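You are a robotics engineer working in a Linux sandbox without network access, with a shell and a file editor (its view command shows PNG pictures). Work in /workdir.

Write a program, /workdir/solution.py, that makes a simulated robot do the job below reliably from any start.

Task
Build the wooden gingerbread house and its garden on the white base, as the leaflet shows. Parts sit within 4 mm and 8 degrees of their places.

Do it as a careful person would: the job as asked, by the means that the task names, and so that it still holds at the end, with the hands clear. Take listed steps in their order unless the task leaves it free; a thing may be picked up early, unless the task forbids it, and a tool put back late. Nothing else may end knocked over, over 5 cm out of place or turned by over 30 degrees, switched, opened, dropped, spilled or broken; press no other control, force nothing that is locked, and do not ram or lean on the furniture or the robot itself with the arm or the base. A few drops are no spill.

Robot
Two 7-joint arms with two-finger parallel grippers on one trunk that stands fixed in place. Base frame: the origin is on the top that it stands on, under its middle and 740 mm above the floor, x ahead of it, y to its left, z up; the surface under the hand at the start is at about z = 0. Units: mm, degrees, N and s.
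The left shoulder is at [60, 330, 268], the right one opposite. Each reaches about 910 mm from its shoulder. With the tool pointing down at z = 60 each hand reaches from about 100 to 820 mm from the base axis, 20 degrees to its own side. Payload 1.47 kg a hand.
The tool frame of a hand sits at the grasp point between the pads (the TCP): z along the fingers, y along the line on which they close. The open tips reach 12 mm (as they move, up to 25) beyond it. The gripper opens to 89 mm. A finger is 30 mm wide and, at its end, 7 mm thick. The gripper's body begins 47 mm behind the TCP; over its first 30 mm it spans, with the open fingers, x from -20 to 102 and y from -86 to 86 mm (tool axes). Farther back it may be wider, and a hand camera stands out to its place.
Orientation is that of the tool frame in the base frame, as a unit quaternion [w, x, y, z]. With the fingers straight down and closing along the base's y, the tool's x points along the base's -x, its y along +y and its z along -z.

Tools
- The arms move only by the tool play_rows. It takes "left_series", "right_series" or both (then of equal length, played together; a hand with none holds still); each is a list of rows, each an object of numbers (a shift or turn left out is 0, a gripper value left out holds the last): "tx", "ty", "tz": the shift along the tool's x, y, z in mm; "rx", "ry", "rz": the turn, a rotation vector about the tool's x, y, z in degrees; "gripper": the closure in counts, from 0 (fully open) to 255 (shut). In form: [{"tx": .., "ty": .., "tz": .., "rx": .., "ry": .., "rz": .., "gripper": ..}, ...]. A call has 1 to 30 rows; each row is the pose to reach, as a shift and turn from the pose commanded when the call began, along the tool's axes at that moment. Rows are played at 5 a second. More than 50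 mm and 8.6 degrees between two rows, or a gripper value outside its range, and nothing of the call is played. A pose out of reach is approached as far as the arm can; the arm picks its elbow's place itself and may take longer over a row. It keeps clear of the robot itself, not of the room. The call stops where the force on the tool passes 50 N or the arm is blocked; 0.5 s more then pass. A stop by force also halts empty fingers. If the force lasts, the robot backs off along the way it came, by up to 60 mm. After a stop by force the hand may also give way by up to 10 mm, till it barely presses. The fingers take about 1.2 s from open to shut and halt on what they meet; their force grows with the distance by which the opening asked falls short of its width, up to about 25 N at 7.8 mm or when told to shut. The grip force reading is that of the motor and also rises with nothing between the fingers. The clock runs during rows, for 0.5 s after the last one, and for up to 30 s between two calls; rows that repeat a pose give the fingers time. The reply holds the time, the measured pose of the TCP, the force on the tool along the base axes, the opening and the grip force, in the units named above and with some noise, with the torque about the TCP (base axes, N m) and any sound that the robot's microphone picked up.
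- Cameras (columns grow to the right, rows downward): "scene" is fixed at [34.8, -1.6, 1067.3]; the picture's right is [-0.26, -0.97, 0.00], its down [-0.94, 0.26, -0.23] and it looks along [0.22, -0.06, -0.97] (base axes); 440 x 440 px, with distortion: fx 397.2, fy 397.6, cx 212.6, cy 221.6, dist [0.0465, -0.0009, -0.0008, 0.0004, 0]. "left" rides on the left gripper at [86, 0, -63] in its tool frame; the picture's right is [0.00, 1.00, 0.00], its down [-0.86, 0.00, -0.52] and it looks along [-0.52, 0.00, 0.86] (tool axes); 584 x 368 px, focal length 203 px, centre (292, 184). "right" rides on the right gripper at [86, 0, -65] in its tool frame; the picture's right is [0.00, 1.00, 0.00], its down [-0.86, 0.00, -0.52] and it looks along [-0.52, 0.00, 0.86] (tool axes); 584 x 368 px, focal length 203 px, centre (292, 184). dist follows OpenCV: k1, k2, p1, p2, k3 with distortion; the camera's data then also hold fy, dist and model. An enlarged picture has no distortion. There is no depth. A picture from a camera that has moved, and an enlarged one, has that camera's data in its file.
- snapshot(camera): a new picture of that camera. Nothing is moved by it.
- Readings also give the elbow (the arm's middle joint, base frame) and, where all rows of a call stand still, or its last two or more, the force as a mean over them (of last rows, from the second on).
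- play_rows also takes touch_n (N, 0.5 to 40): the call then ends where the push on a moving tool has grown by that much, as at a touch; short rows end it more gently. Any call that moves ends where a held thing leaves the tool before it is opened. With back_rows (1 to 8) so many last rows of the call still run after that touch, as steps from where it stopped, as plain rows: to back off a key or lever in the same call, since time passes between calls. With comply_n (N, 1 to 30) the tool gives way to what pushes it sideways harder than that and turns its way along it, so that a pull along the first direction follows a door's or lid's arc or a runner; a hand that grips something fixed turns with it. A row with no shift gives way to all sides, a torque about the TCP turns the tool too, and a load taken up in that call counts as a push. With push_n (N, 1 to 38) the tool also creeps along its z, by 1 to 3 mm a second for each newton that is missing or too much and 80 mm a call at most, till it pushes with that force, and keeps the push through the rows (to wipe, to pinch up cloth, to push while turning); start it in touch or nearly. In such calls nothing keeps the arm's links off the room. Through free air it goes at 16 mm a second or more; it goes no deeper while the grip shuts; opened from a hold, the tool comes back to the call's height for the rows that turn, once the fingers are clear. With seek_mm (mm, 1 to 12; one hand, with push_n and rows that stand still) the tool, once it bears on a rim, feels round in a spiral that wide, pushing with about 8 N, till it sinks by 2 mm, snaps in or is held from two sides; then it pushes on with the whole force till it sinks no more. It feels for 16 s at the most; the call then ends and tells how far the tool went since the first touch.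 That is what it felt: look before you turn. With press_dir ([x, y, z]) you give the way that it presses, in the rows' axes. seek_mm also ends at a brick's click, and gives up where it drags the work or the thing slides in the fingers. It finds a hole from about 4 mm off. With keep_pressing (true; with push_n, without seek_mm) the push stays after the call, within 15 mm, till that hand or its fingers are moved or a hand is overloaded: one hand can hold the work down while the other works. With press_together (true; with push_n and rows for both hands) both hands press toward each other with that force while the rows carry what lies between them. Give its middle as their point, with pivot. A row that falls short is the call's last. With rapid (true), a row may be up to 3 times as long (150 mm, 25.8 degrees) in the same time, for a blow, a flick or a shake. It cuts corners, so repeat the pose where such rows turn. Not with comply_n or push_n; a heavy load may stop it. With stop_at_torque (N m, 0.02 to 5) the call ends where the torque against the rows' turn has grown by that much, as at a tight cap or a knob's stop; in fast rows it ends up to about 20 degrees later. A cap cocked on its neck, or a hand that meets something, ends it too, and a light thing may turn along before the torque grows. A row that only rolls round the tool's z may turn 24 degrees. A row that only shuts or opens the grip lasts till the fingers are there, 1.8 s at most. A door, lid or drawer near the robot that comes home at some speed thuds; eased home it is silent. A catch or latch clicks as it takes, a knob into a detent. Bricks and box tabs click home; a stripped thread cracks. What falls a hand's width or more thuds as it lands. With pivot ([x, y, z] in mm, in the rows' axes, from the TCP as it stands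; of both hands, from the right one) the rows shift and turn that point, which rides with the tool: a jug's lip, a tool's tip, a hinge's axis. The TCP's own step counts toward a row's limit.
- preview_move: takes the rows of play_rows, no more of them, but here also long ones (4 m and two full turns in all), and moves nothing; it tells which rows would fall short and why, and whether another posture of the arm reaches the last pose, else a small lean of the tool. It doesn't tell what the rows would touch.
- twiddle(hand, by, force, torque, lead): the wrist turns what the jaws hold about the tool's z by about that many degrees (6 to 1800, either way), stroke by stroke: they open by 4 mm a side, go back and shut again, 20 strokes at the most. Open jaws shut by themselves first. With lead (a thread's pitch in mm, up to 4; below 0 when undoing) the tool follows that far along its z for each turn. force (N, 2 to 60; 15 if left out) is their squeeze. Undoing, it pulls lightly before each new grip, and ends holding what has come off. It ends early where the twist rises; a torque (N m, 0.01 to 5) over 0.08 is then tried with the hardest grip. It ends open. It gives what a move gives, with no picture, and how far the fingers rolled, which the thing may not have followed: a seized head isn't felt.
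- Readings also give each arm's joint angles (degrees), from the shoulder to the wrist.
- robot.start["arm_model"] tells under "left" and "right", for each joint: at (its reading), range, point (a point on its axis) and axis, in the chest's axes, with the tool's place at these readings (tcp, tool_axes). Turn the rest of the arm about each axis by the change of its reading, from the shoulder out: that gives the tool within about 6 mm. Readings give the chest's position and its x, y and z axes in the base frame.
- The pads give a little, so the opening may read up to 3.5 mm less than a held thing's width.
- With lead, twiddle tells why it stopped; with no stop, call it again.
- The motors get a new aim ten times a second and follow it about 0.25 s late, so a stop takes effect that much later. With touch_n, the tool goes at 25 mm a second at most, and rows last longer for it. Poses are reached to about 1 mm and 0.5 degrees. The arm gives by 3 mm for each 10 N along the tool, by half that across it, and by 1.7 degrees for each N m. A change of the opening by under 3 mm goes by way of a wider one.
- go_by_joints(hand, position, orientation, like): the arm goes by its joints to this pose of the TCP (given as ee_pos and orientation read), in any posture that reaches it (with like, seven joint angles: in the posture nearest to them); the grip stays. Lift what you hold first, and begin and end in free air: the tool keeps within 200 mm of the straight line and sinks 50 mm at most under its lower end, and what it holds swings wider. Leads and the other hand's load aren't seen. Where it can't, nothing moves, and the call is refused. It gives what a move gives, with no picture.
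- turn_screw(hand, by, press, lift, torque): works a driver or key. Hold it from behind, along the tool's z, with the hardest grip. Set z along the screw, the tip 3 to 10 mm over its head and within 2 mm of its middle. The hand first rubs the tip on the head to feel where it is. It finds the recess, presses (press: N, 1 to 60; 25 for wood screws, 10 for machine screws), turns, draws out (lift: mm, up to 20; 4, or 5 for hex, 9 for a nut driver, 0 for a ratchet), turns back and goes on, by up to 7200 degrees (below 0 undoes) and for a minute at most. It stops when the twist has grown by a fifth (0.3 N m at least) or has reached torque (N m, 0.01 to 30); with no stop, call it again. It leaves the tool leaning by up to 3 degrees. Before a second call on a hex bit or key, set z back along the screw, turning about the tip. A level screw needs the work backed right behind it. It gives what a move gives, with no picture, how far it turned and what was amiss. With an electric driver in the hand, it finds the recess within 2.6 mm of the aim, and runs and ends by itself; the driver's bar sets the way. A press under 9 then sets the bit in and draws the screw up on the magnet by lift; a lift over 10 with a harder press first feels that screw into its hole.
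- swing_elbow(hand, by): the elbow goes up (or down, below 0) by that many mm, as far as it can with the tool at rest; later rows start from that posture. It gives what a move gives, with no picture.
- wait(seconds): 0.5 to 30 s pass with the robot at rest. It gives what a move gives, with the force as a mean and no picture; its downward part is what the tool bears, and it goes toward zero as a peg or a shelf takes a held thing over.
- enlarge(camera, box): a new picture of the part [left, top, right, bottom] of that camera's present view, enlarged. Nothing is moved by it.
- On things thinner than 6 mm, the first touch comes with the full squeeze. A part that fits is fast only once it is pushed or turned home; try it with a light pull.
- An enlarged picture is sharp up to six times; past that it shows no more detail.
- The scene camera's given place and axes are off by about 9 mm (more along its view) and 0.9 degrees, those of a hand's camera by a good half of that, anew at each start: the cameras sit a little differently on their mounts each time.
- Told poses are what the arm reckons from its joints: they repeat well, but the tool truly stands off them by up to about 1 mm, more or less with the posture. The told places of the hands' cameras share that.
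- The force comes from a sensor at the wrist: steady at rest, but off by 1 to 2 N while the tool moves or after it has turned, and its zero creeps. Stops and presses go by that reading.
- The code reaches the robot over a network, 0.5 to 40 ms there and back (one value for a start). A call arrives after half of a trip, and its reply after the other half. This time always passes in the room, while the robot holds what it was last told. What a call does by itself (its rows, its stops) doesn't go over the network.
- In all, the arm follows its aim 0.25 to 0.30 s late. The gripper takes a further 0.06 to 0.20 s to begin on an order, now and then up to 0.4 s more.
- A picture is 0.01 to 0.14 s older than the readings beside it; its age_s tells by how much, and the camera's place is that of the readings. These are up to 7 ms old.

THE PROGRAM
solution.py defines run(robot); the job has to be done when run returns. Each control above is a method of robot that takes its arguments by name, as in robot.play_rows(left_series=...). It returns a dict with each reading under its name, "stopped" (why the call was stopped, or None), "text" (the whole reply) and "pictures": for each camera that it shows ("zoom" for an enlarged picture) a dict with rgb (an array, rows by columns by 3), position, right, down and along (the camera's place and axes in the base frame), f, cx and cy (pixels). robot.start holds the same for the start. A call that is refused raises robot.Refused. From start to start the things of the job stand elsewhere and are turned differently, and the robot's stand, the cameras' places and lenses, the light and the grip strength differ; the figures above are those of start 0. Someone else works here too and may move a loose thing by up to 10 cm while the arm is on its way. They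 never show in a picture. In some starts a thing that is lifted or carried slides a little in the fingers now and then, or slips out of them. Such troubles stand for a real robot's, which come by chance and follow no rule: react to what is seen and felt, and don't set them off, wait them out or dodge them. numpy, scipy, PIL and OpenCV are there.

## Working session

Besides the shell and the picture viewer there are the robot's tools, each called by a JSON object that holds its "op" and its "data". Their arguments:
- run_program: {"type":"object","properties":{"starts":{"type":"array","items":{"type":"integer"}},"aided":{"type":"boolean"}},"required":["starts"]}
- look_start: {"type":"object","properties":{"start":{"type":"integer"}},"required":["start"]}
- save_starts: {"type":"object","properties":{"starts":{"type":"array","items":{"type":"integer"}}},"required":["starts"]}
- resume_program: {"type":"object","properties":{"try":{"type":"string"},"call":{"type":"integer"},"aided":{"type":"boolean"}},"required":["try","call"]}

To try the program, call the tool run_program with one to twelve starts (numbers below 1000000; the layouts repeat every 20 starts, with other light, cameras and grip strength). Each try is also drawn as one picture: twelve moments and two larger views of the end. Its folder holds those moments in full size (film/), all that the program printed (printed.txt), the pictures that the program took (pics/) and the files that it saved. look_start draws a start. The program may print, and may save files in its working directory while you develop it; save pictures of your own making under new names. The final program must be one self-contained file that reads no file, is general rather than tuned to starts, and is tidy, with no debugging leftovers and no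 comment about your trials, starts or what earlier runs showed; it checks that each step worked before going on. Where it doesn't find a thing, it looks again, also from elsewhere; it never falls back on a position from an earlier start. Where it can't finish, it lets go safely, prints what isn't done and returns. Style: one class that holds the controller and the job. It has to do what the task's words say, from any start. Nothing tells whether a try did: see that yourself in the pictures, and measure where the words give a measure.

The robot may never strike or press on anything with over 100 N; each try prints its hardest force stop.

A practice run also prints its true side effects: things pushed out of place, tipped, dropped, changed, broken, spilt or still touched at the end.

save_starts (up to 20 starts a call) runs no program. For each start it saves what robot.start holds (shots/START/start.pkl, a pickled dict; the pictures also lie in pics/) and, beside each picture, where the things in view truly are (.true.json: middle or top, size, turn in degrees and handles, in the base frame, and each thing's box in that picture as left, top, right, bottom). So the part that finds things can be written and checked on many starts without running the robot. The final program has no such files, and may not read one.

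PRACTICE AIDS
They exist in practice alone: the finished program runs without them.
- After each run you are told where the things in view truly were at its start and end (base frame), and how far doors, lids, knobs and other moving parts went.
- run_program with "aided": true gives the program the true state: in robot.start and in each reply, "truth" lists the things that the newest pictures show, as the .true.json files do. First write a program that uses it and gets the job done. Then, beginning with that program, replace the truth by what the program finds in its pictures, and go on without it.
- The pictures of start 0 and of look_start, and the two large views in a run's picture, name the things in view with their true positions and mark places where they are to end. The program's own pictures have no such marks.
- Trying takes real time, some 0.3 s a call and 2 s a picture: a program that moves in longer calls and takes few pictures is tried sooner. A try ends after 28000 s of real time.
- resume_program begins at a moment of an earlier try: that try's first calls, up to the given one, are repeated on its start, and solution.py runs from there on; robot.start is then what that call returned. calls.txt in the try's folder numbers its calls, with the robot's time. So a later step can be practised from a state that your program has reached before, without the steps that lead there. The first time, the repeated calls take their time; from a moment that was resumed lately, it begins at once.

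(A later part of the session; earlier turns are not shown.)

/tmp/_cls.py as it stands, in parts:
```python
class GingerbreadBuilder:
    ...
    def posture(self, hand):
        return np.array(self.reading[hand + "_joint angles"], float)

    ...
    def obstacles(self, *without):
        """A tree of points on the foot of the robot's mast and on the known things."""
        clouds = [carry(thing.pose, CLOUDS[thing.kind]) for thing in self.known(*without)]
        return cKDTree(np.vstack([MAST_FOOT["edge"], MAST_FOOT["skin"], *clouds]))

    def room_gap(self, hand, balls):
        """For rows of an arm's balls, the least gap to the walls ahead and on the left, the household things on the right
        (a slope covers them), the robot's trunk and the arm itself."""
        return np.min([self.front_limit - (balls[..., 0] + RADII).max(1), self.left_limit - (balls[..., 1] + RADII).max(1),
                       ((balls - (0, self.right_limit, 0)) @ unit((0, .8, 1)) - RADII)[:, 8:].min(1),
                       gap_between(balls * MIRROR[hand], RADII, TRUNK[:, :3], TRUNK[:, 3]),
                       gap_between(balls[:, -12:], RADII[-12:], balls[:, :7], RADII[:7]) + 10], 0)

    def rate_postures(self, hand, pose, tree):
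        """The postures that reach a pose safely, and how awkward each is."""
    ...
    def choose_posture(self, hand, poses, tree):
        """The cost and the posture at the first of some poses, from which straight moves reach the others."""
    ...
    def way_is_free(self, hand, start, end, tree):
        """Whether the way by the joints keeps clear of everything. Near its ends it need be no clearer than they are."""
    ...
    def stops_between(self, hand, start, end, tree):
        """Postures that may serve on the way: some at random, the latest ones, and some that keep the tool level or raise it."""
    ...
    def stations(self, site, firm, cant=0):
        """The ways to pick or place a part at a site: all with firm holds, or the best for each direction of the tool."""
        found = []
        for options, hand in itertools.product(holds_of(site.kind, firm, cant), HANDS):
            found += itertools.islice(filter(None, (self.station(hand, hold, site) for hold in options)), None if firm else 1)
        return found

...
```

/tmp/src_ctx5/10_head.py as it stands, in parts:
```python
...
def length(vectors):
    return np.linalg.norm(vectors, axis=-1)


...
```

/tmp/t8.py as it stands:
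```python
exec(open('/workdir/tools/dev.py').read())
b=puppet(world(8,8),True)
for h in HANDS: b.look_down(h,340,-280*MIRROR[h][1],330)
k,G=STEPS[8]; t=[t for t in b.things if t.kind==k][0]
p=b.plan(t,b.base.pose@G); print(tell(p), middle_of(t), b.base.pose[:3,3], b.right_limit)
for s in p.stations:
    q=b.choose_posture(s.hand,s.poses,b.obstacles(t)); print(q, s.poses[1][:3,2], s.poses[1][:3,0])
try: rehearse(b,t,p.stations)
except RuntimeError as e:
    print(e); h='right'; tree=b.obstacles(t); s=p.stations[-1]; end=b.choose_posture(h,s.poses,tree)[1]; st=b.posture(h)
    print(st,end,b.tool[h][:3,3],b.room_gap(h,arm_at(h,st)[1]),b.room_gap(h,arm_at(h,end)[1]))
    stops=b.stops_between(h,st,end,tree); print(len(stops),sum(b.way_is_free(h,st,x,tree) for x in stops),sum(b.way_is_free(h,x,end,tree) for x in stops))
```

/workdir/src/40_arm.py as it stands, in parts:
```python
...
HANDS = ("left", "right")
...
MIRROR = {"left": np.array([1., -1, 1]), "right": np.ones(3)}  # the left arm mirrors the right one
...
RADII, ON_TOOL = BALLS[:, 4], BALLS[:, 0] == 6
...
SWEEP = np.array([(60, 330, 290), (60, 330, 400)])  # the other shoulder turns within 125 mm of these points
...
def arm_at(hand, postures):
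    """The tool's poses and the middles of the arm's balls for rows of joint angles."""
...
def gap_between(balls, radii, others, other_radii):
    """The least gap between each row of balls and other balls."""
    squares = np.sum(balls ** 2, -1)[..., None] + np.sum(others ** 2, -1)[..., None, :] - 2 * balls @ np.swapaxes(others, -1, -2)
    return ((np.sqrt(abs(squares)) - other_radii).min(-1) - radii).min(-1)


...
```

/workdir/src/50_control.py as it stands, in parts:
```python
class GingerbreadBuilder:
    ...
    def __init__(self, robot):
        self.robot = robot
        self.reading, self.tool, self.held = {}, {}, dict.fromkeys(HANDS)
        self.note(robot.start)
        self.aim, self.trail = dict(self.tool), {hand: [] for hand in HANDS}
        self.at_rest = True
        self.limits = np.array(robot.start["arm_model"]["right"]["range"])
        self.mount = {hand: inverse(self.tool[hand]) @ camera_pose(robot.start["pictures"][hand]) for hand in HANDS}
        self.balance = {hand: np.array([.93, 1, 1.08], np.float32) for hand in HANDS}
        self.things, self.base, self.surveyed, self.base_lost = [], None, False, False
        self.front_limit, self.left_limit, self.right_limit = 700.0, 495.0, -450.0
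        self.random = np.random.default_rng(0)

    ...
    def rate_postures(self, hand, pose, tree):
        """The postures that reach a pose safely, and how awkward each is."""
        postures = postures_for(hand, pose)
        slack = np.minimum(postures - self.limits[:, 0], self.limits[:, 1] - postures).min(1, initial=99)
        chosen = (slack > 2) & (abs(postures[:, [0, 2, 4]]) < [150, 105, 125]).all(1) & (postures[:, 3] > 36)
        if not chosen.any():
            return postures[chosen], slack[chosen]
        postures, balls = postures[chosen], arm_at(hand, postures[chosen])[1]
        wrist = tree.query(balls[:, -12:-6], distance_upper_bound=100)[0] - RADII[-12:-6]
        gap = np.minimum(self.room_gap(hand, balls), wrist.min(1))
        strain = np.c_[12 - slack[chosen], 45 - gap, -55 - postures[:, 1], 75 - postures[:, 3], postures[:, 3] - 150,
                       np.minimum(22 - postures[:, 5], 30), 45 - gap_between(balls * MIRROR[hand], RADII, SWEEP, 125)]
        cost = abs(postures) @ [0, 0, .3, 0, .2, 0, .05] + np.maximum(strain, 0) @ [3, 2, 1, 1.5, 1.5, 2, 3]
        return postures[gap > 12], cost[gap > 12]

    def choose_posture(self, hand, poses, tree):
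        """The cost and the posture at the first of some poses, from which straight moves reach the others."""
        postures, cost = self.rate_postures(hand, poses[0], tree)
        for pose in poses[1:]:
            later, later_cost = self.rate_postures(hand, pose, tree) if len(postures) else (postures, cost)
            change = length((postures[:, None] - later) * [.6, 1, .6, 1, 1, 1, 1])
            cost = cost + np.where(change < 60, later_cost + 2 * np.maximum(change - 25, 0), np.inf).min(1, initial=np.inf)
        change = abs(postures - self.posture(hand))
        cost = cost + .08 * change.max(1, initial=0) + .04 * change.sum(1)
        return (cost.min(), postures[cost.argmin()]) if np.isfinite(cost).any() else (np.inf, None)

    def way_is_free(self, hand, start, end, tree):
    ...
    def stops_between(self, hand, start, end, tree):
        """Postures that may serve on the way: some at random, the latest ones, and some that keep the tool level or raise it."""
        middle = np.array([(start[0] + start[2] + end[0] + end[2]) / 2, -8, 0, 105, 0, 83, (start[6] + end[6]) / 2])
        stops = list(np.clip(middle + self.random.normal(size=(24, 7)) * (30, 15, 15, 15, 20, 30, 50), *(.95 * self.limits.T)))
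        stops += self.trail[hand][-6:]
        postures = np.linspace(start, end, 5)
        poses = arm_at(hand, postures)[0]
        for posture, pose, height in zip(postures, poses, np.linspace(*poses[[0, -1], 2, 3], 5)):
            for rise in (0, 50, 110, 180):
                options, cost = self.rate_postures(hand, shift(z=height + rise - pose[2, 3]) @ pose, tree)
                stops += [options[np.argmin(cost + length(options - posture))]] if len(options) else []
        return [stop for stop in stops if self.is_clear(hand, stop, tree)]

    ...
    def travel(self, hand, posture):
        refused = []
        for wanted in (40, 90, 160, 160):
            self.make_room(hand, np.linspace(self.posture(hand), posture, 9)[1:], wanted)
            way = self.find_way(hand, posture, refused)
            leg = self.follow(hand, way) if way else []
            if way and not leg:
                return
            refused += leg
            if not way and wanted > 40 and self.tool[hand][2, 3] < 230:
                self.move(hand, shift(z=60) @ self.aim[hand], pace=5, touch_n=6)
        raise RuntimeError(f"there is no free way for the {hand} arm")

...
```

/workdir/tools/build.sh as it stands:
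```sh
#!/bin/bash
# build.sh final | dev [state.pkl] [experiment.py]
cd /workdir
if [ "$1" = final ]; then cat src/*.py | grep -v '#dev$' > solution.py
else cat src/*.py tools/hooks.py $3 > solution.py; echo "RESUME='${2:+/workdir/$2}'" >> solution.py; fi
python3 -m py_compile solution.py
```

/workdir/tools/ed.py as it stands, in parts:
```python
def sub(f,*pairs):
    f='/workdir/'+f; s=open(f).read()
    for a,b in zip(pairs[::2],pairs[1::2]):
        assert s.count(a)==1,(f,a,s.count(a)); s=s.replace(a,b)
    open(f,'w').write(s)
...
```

```bash
cd /workdir; cat >> /tmp/t8.py <<'E'
s=p.stations[0]; h='right'; tree=b.obstacles(); end=b.choose_posture(h,s.poses,b.obstacles(t))[1]; st=b.posture(h)
stops=b.stops_between(h,st,end,tree); print(len(stops),sum(b.way_is_free(h,st,x,tree) for x in stops),sum(b.way_is_free(h,x,end,tree) for x in stops))
print(b.room_gap(h,arm_at(h,end)[1]), arm_at(h,end)[1][0,8])
for x in stops[-12:]:
    poses,balls=arm_at(h,np.linspace(x,end,30)); track=poses[:,:3,3]
    print(x.round(), 'swerve %.0f sink %.0f room %.0f'%(length(track-np.linspace(track[0],track[-1],30)).max(), track[:,2].min()-track[[0,-1],2].min(), b.room_gap(h,balls).min()), b.way_is_free(h,x,end,tree))
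for P in s.poses:
    q,c=b.rate_postures(h,P,b.obstacles(t)); i=np.argsort(c)[::6][:6]; print(np.c_[q[i],c[i]].round())
E
python3 /tmp/t8.py | tail -36; cat src/45_holds.py
```

```text
(np.float64(37.456134076593194), array([ 65.66,  17.27,  -1.28, 100.51, -28.87, 115.18, -30.  ])) [ 0.08 -0.86 -0.5 ] [-0.04  0.5  -0.87]
there is no free way for the right arm
[  9.87 -38.15   0.18 133.34   0.11  84.8   10.  ] [ 65.66  17.27  -1.28 100.51 -28.87 115.18 -30.  ] [ 340. -280.  330.] [185.7] [201.72]
42 41 39
43 39 2
[91.53] [ -18.24 -595.02  378.68]
[-42. -13.  32. 133. -20.  81. -20.] swerve 173 sink -112 room 57 False
[-40. -16.  30. 128. -19.  88. -24.] swerve 187 sink -108 room 51 False
[-40. -17.  29. 119. -19.  97. -28.] swerve 204 sink -103 room 45 False
[-40. -16.  29. 107. -20. 107. -32.] swerve 225 sink -95 room 37 False
[-39. -16.  25. 143.   3.  63. -44.] swerve 175 sink -122 room 69 False
[-40. -20.  25. 137.   4.  72. -46.] swerve 187 sink -116 room 62 False
[-36. -22.  20. 129.   3.  82. -46.] swerve 207 sink -115 room 51 False
[-34. -22.  18. 118.   2.  94. -46.] swerve 227 sink -110 room 41 False
[-117.   67.   87.  147.  -82.   39.    2.] swerve 0 sink 0 room 92 True
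[-121.   65.   97.  147.  -71.   42.   -2.] swerve 2 sink 0 room 91 True
[-33. -19.  12. 147.  45.  37. -80.] swerve 220 sink -128 room 77 False
[-29. -25.   6. 140.  35.  47. -70.] swerve 241 sink -128 room 60 False
[[ -20.   -2.    5.  149.   68.   21. -104.   22.]
 [-117.   67.   87.  147.  -82.   39.    2.   43.]
 [  47.   -5.  -62.  150.   61.   17. -100.   46.]
 [-106.  -45.   84.  147.   93.   62. -112.   49.]
 [  76.   29.  -96.  147.   87.   47. -112.   52.]
 [-115.   39.   84.  151.  -54.   13.  -14.   55.]]
[[  32.   20.  -44.  139.   95.   29. -122.   38.]
 [  58.   40.  -72.  140.  103.   50. -118.   48.]
 [  67.   75.  -85.  143.  116.   82. -108.   54.]
 [ -41.   17.   32.  139.   85.    9. -122.   58.]
 [ -83.   37.   53.  141.  -76.    1.    8.   73.]
 [ -76.   29.   57.  149.   -1.   -7.  -54.   77.]]
[[  11.    7.  -22.  142.   76.   20. -108.   31.]
 [-108.   86.   87.  142.  -96.   54.    8.   46.]
 [  75.  -61. -100.  142.  -84.   31.    8.   53.]
 [  69.   78.  -93.  143.  111.   88. -104.   55.]
 [  67.  101.  -97.  145.  122.  107.  -96.   58.]
 [ -97.   34.   70.  146.  -54.    7.  -10.   63.]]
# ---------------------------------------------------------------- ways to hold and seat the parts

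def pinch(x, z, width, depth, y=0, heading=0, slope=0, tilts=()):
    """A point of a part to take between the pads: the width there, how far the tips may pass it, how the closing line
    is turned away from y, and the tilts of the tool at which this hold will do for seating the part."""
    return SimpleNamespace(pose=shift(x, y, z) @ turn("y", slope) @ turn("z", heading), width=width, depth=depth, tilts=tilts)


def edgewise(x, z, width, slope=0):
    """A pinch across a plate's edges, for when it lies flat."""
    return pinch(x, z, width, 4.5, heading=90, slope=slope)


LEANS = range(-30, 31, 15)
PINCHES = {
    "side wall": [pinch(0, 74, 8, 12, tilts=LEANS), pinch(50, 22, 8, 12), pinch(52, 68, 8, 12), pinch(0, 12, 8, 12),
                  edgewise(0, 65, 78.8), edgewise(55.3, 65, 13.4)],
    "gable wall": [pinch(0, 106, 8, 12, tilts=LEANS), pinch(52, 60, 8, 12), pinch(36, 84, 8, 12), pinch(20, 12, 8, 12),
                   edgewise(0, 16, 82.8), edgewise(57.8, 16, 14.4), edgewise(49.9, 106.2, 12.4, slope=40)],
    "door": [pinch(0, 37, 34, 5.5, heading=90, tilts=(-30, -20, 10, 15, 20, 30, 40)), pinch(0, 50, 8, 12), pinch(0, 6, 8, 12),
             edgewise(0, 2, 34), edgewise(0, 31.5, 63, slope=90)],
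    "figure": [pinch(0, 67, 8, 12, tilts=LEANS), pinch(0, 10, 8, 12), edgewise(0, 7, 40), edgewise(0, 68.5, 24),
               edgewise(0, 49.8, 54), edgewise(0, 40.1, 80.3, slope=90)],
    "tree base": [pinch(0, 54, 8, 12, tilts=LEANS), pinch(14, 14, 8, 12), edgewise(0, 8, 64), edgewise(0, 0, 40),
                  edgewise(0, 33, 66, slope=90)],
    "tree top": [pinch(0, 68, 8, 10.5, tilts=LEANS), pinch(17, 12, 8, 12), edgewise(0, 4, 63.8),
                 edgewise(0, 41, 82, slope=90), edgewise(3.7, 10.3, 60, slope=20)],
    "roof panel": [pinch(0, 13, 19.2, 4.6, heading=heading, tilts=LEANS) for heading in range(0, 180, 30)]
                  + [pinch(x, 3, 6, 12, y=y, heading=90, slope=90) for x, y in ((37, 0), (0, 52))],
    "ridge": [pinch(0, 6, 36, 3.6, heading=90, tilts=range(-45, 46, 15)), pinch(0, 6, 36, 3.6, y=42, heading=90),
              pinch(0, 30, 8.1, 6.5, tilts=LEANS), pinch(0, 30, 8.1, 6.5, heading=90, tilts=LEANS),
              pinch(10, 10.8, 21.6, 12, y=42, heading=90, slope=90)],
    "chimney": [pinch(0, 19, 22, 11, tilts=range(-90, 91, 15)), pinch(0, -6, 22, 9)],
    "candy post": [pinch(0, 48.5, 21.7, 10, tilts=range(-75, 76, 15)), pinch(0, 16, 8, 7)],
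}


@functools.lru_cache
def holds_of(kind, firm, cant=0):
    """Ways to hold a part, either firmly for seating it or just to hand it over: a list for each direction of the tool.

    The hand may be canted toward one finger, to reach into a corner.
    """
    directions = []
    for each in PINCHES[kind]:
        for tilt, roll in itertools.product(*((each.tilts, [0]) if firm else (range(0, 360, 15), (0, 180)))):
            options = []
            for aside, share in itertools.product((0, 6, -6, 12, -12) if firm else (0, 7, -7, 13, -13), (1, .55, .25)):
                depth = share * each.depth + each.width / 2 * np.sin(np.radians(abs(cant)))
                pose = (each.pose @ turn("y", tilt) @ turn("x", 180 + cant) @ turn("z", roll)
                        @ shift(aside, 0, depth - tip_reach(each.width)))
                openings = [opening for opening in np.minimum(each.width + np.array([20, 9, 2.2]), 88.7)
                            if gripper_gap(pose, opening, CLOUDS[kind], table=False) > (1.2 if firm else .3)]
                cost = 1.5 * abs(tilt) * firm + 2 * abs(aside) + 4 * (1 - share) * each.depth
                options += [SimpleNamespace(cost=cost + (not firm) * length(each.pose[:3, 3] - MIDDLES[kind]) / 2, pose=pose,
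                                            width=each.width, openings=openings[:2], direction=(id(each), tilt, cant, roll))] * bool(openings)
            directions += [sorted(options, key=cost_of)] * bool(options)
    return sorted(directions, key=lambda options: options[0].cost)


def leave_room(one, other, twin):
    """Whether two hands can come to and leave these holds on one part, the second hold being on a twin pose of it."""
    relative = inverse(one.pose) @ twin @ other.pose
    return relative[2, 2] < .6 and all(
        gripper_gap(pose @ shift(z=-back), opening, gripper_cloud(still.width), table=False) > 3.5
        for pose, moving, still in ((relative, other, one), (inverse(relative), one, other))
        for back, opening in [(0, moving.width)] + [(back, moving.openings[-1]) for back in (0, 25, 50, 80)])


def cost_of(choice):
    return choice.cost


# The length of each part's way home from where it may first touch.
WAYS = {"side wall": 12, "gable wall": 76, "door": 12, "figure": 12, "tree base": 12, "tree top": 54, "roof panel": 14,
        "ridge": 15, "chimney": 14.4, "candy post": 12}
HOVER, STAND_OFF, LIFT = 10, 75, 45
TOLERANCE = (4, 8)
ATTEMPTS = 7
PECKS = np.array([(0, 0), (1, 0), (-1, 0), (0, 1), (0, -1), (1, 1), (-1, -1), (1, -1), (-1, 1)], float)
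```

```bash
cd /workdir; cat tools/ed.py; python3 - <<'E'
exec(open('/workdir/tools/ed.py').read())
sub('src/50_control.py',
'''        self.aim, self.trail = dict(self.tool), {hand: [] for hand in HANDS}
''','''        self.aim, self.trail, self.barred = dict(self.tool), {hand: [] for hand in HANDS}, {hand: [] for hand in HANDS}
''',
'''        cost = cost + .08 * change.max(1, initial=0) + .04 * change.sum(1)
''','''        cost = cost + .08 * change.max(1, initial=0) + .04 * change.sum(1)
        cost = cost + 80 * sum(length(postures - each) < 45 for each in self.barred[hand])
''',
'''        raise RuntimeError(f"there is no free way for the {hand} arm")''','''        self.barred[hand].append(posture)
        raise RuntimeError(f"there is no free way for the {hand} arm")''',
'''                stops += [options[np.argmin(cost + length(options - posture))]] if len(options) else []
''','''                for like in postures if rise == 110 and len(options) else [posture] * bool(len(options)):
                    stop = options[np.argmin(cost + length(options - like))]
                    stops += [stop] * all(length(stop - each) > 8 for each in stops)
''')
E
python3 /tmp/t8.py | head -14
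```

```text
def sub(f,*pairs):
    f='/workdir/'+f; s=open(f).read()
    for a,b in zip(pairs[::2],pairs[1::2]):
        assert s.count(a)==1,(f,a,s.count(a)); s=s.replace(a,b)
    open(f,'w').write(s)
def between(f,a,b,new):
    f='/workdir/'+f; s=open(f).read(); assert s.count(a)==1,(a,s.count(a)); i=s.index(a); j=s.index(b,i+1) if b else len(s)
    open(f,'w').write(s[:i]+new+s[j:])
   left [ -2. -39.   9. 133.   5.  85.   4.] [340. 280. 330.] arm gap 184 room -3 zmin 256 zmax 330
   right [ 10. -38.   0. 133.   0.  85.  10.] [ 340. -280.  330.] arm gap 246 room 186 zmin 330 zmax 336
R31/60:258 [ 526.93 -404.64   15.72] [ 280. -101.    0.] -641.0
(np.float64(154.58641634645295), array([-117.39,   67.3 ,   87.16,  147.37,  -82.1 ,   38.57,    2.  ])) [ 0.47  0.21 -0.86] [0.76 0.4  0.51]
(np.float64(37.456134076593194), array([ 65.66,  17.27,  -1.28, 100.51, -28.87, 115.18, -30.  ])) [ 0.08 -0.86 -0.5 ] [-0.04  0.5  -0.87]
there is no free way for the right arm
[  9.87 -38.15   0.18 133.34   0.11  84.8   10.  ] [ 65.66  17.27  -1.28 100.51 -28.87 115.18 -30.  ] [ 340. -280.  330.] [185.7] [201.72]
45 44 42
58 56 53
[137.38] [  99.73 -339.69  562.84]
[  0. -20. -10. 139.  34.  47. -58.] swerve 25 sink 0 room 130 True
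[ -7. -20.  -4. 139.  36.  48. -60.] swerve 24 sink 0 room 130 True
[-14. -20.   3. 138.  39.  50. -62.] swerve 24 sink 0 room 130 True
[-11. -23.  -1. 130.  33.  59. -54.] swerve 40 sink 0 room 120 True
```

```bash
cd /workdir; python3 - <<'E'
exec(open('/workdir/tools/ed.py').read())
sub('src/50_control.py',
'''                for like in postures if rise == 110 and len(options) else [posture] * bool(len(options)):
                    stop = options[np.argmin(cost + length(options - like))]
                    stops += [stop] * all(length(stop - each) > 8 for each in stops)
''','''                stops += [options[np.argmin(cost + length(options - posture))]] if len(options) else []
''',
'''        strain = np.c_[12 - slack[chosen], 45 - gap, -55 - postures[:, 1], 75 - postures[:, 3], postures[:, 3] - 150,
                       np.minimum(22 - postures[:, 5], 30), 45 - gap_between(balls * MIRROR[hand], RADII, SWEEP, 125)]
        cost = abs(postures) @ [0, 0, .3, 0, .2, 0, .05] + np.maximum(strain, 0) @ [3, 2, 1, 1.5, 1.5, 2, 3]
''','''        strain = np.c_[12 - slack[chosen], 45 - gap, -90 - postures[:, 0], -55 - postures[:, 1], 75 - postures[:, 3],
                       postures[:, 3] - 150, np.minimum(22 - postures[:, 5], 30), 45 - gap_between(balls * MIRROR[hand], RADII, SWEEP, 125)]
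        cost = abs(postures) @ [0, 0, .3, 0, .2, 0, .05] + np.maximum(strain, 0) @ [3, 2, 1, 1, 1.5, 1.5, 2, 3]
''')
E
python3 /tmp/t8.py | head -10; cat tools/hooks.py; tools/build.sh final
```

```text
   left [ -2. -39.   9. 133.   5.  85.   4.] [340. 280. 330.] arm gap 184 room -3 zmin 256 zmax 330
   right [ 10. -38.   0. 133.   0.  85.  10.] [ 340. -280.  330.] arm gap 246 room 186 zmin 330 zmax 336
R31/60:264 [ 526.93 -404.64   15.72] [ 280. -101.    0.] -641.0
(np.float64(168.74303711267225), array([ -20.13,   -2.27,    5.  ,  149.02,   67.57,   21.02, -104.  ])) [ 0.47  0.21 -0.86] [0.76 0.4  0.51]
(np.float64(37.456134076593194), array([ 65.66,  17.27,  -1.28, 100.51, -28.87, 115.18, -30.  ])) [ 0.08 -0.86 -0.5 ] [-0.04  0.5  -0.87]
   right [ -20.   -2.    5.  149.   68.   21. -104.] [ 478. -427.   99.] arm gap 380 room 135 zmin 99 zmax 330
   left [  0. -15.   0. 118.   0.  77.   4.] [462. 330. 316.] arm gap 412 room 39 zmin 316 zmax 332
   right [ 14.  24.  -5. 105.  -4.  60. -41.] [ 573. -263.  106.] arm gap 393 room 33 zmin 80 zmax 106
   right [ 68.  15.  -4.  95. -30. 121. -34.] [318. -77. 311.] arm gap 110 room 33 zmin 106 zmax 311
   right [ 66.  17.  -1. 101. -29. 115. -30.] [318. -77. 261.] arm gap 126 room 202 zmin 261 zmax 311


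# ======== dev hooks
import pickle,os,time,traceback
np.set_printoptions(suppress=True,precision=2,linewidth=200)
DEV=SimpleNamespace(calls=0,n=0,time=0,t0=time.time())
def _f(x): return '%.2f'%x if isinstance(x,(float,np.floating)) else '['+' '.join('%.2f'%v for v in x.ravel())+']' if isinstance(x,np.ndarray) else str(x)
def LOG(*a):
    with open('log.txt','a') as f: f.write('%d %.0fs '%(DEV.calls,DEV.time)+' '.join(map(_f,a))+'\n')
def STATE(b,h): return 'F%s M%s w%.1f'%(b.reading[h+'_force'],b.reading[h+'_moment'],b.reading[h+'_width'])
def _pack(v):
    if not hasattr(v,'file'):
        DEV.v=getattr(DEV,'v',0)+1; v.file='v%04d.pkl'%DEV.v; pickle.dump(dict(vars(v),image=v.raw,raw=None),open(v.file,'wb'))
    return v.file
def KEEP(name,views,/,**k): pickle.dump(([_pack(v) for v in views],k),open(name+'.pkl','wb'))
def SHOW(tag,views,shape,fit,others=(),prior=None,about=None):
    DEV.n+=1; name=shape if isinstance(shape,str) else 'site'; sh=SHAPES[shape] if isinstance(shape,str) else shape
    LOG('#%d'%DEV.n,tag,name,'%.2f(%.2f %.2f) n%d'%(fit.score,fit.outline,fit.skin,fit.points),'' if prior is None else steps(inverse(about)@fit.pose@inverse(prior)@about))
    b=DEV.b
    KEEP('f%03d'%DEV.n,views,tag=tag,name=name,shape=None if isinstance(shape,str) else sh,pose=fit.pose,prior=prior,about=about,doubt=fit.doubt,tool=dict(b.tool),
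         things=[(t.kind,t.pose) for t in b.known()])
def SAVE(b,tag):
    LOG('save',tag); pickle.dump(dict({k:v for k,v in vars(b).items() if k not in('robot','view_of')},reading={k:v for k,v in b.reading.items() if k!='pictures'}),open('state%d.pkl'%DEV.calls,'wb'))
class Spy:
    def __init__(s,r): s._r=r; s.start=r.start; s.Refused=r.Refused
    def __getattr__(s,n):
        def call(**k):
            DEV.calls+=1; r=getattr(s._r,n)(**k); DEV.time=r.get('time',DEV.time)
            if r.get('stopped') and 'touch_n' not in k: LOG('STOP',n,r['stopped'][:100])
            snd=[l for l in r['text'].split('\n') if 'sound' in l.lower() or 'thud' in l]
            if snd: LOG('SOUND',snd,[x for x in r if x not in s.start])
            if r.get('truth'): DEV.truth=r['truth']
            return r
        return call
def run(robot):
    spy=Spy(robot)
    if RESUME:
        spy.start=dict(pickle.load(open(os.path.dirname(RESUME)+'/start.pkl','rb')))
    pickle.dump(spy.start,open('start.pkl','wb'))
    b=DEV.b=GingerbreadBuilder(spy); vo=b.view_of
    def view_of(h,p):
        v=vo(h,p); v.raw=np.asarray(p['rgb'],np.uint8); return v
    b.view_of=view_of
    if RESUME:
        vars(b).update(pickle.load(open(RESUME,'rb'))); DEV.calls=int(RESUME.split('state')[-1][:-4]); b.at_rest=False; b.rest()
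    try: globals().get('experiment',GingerbreadBuilder.build)(b)
    except Exception: print(traceback.format_exc()[-200:]); LOG('CRASH',traceback.format_exc())
    LOG('end, real %.0f s'%(time.time()-DEV.t0))
```

```bash
cd /workdir; df -h . | tail -1; du -sh runs; tools/build.sh dev
```

```text
/dev/vda        252G  9.9G   72G  13% /
8.4G	runs
```

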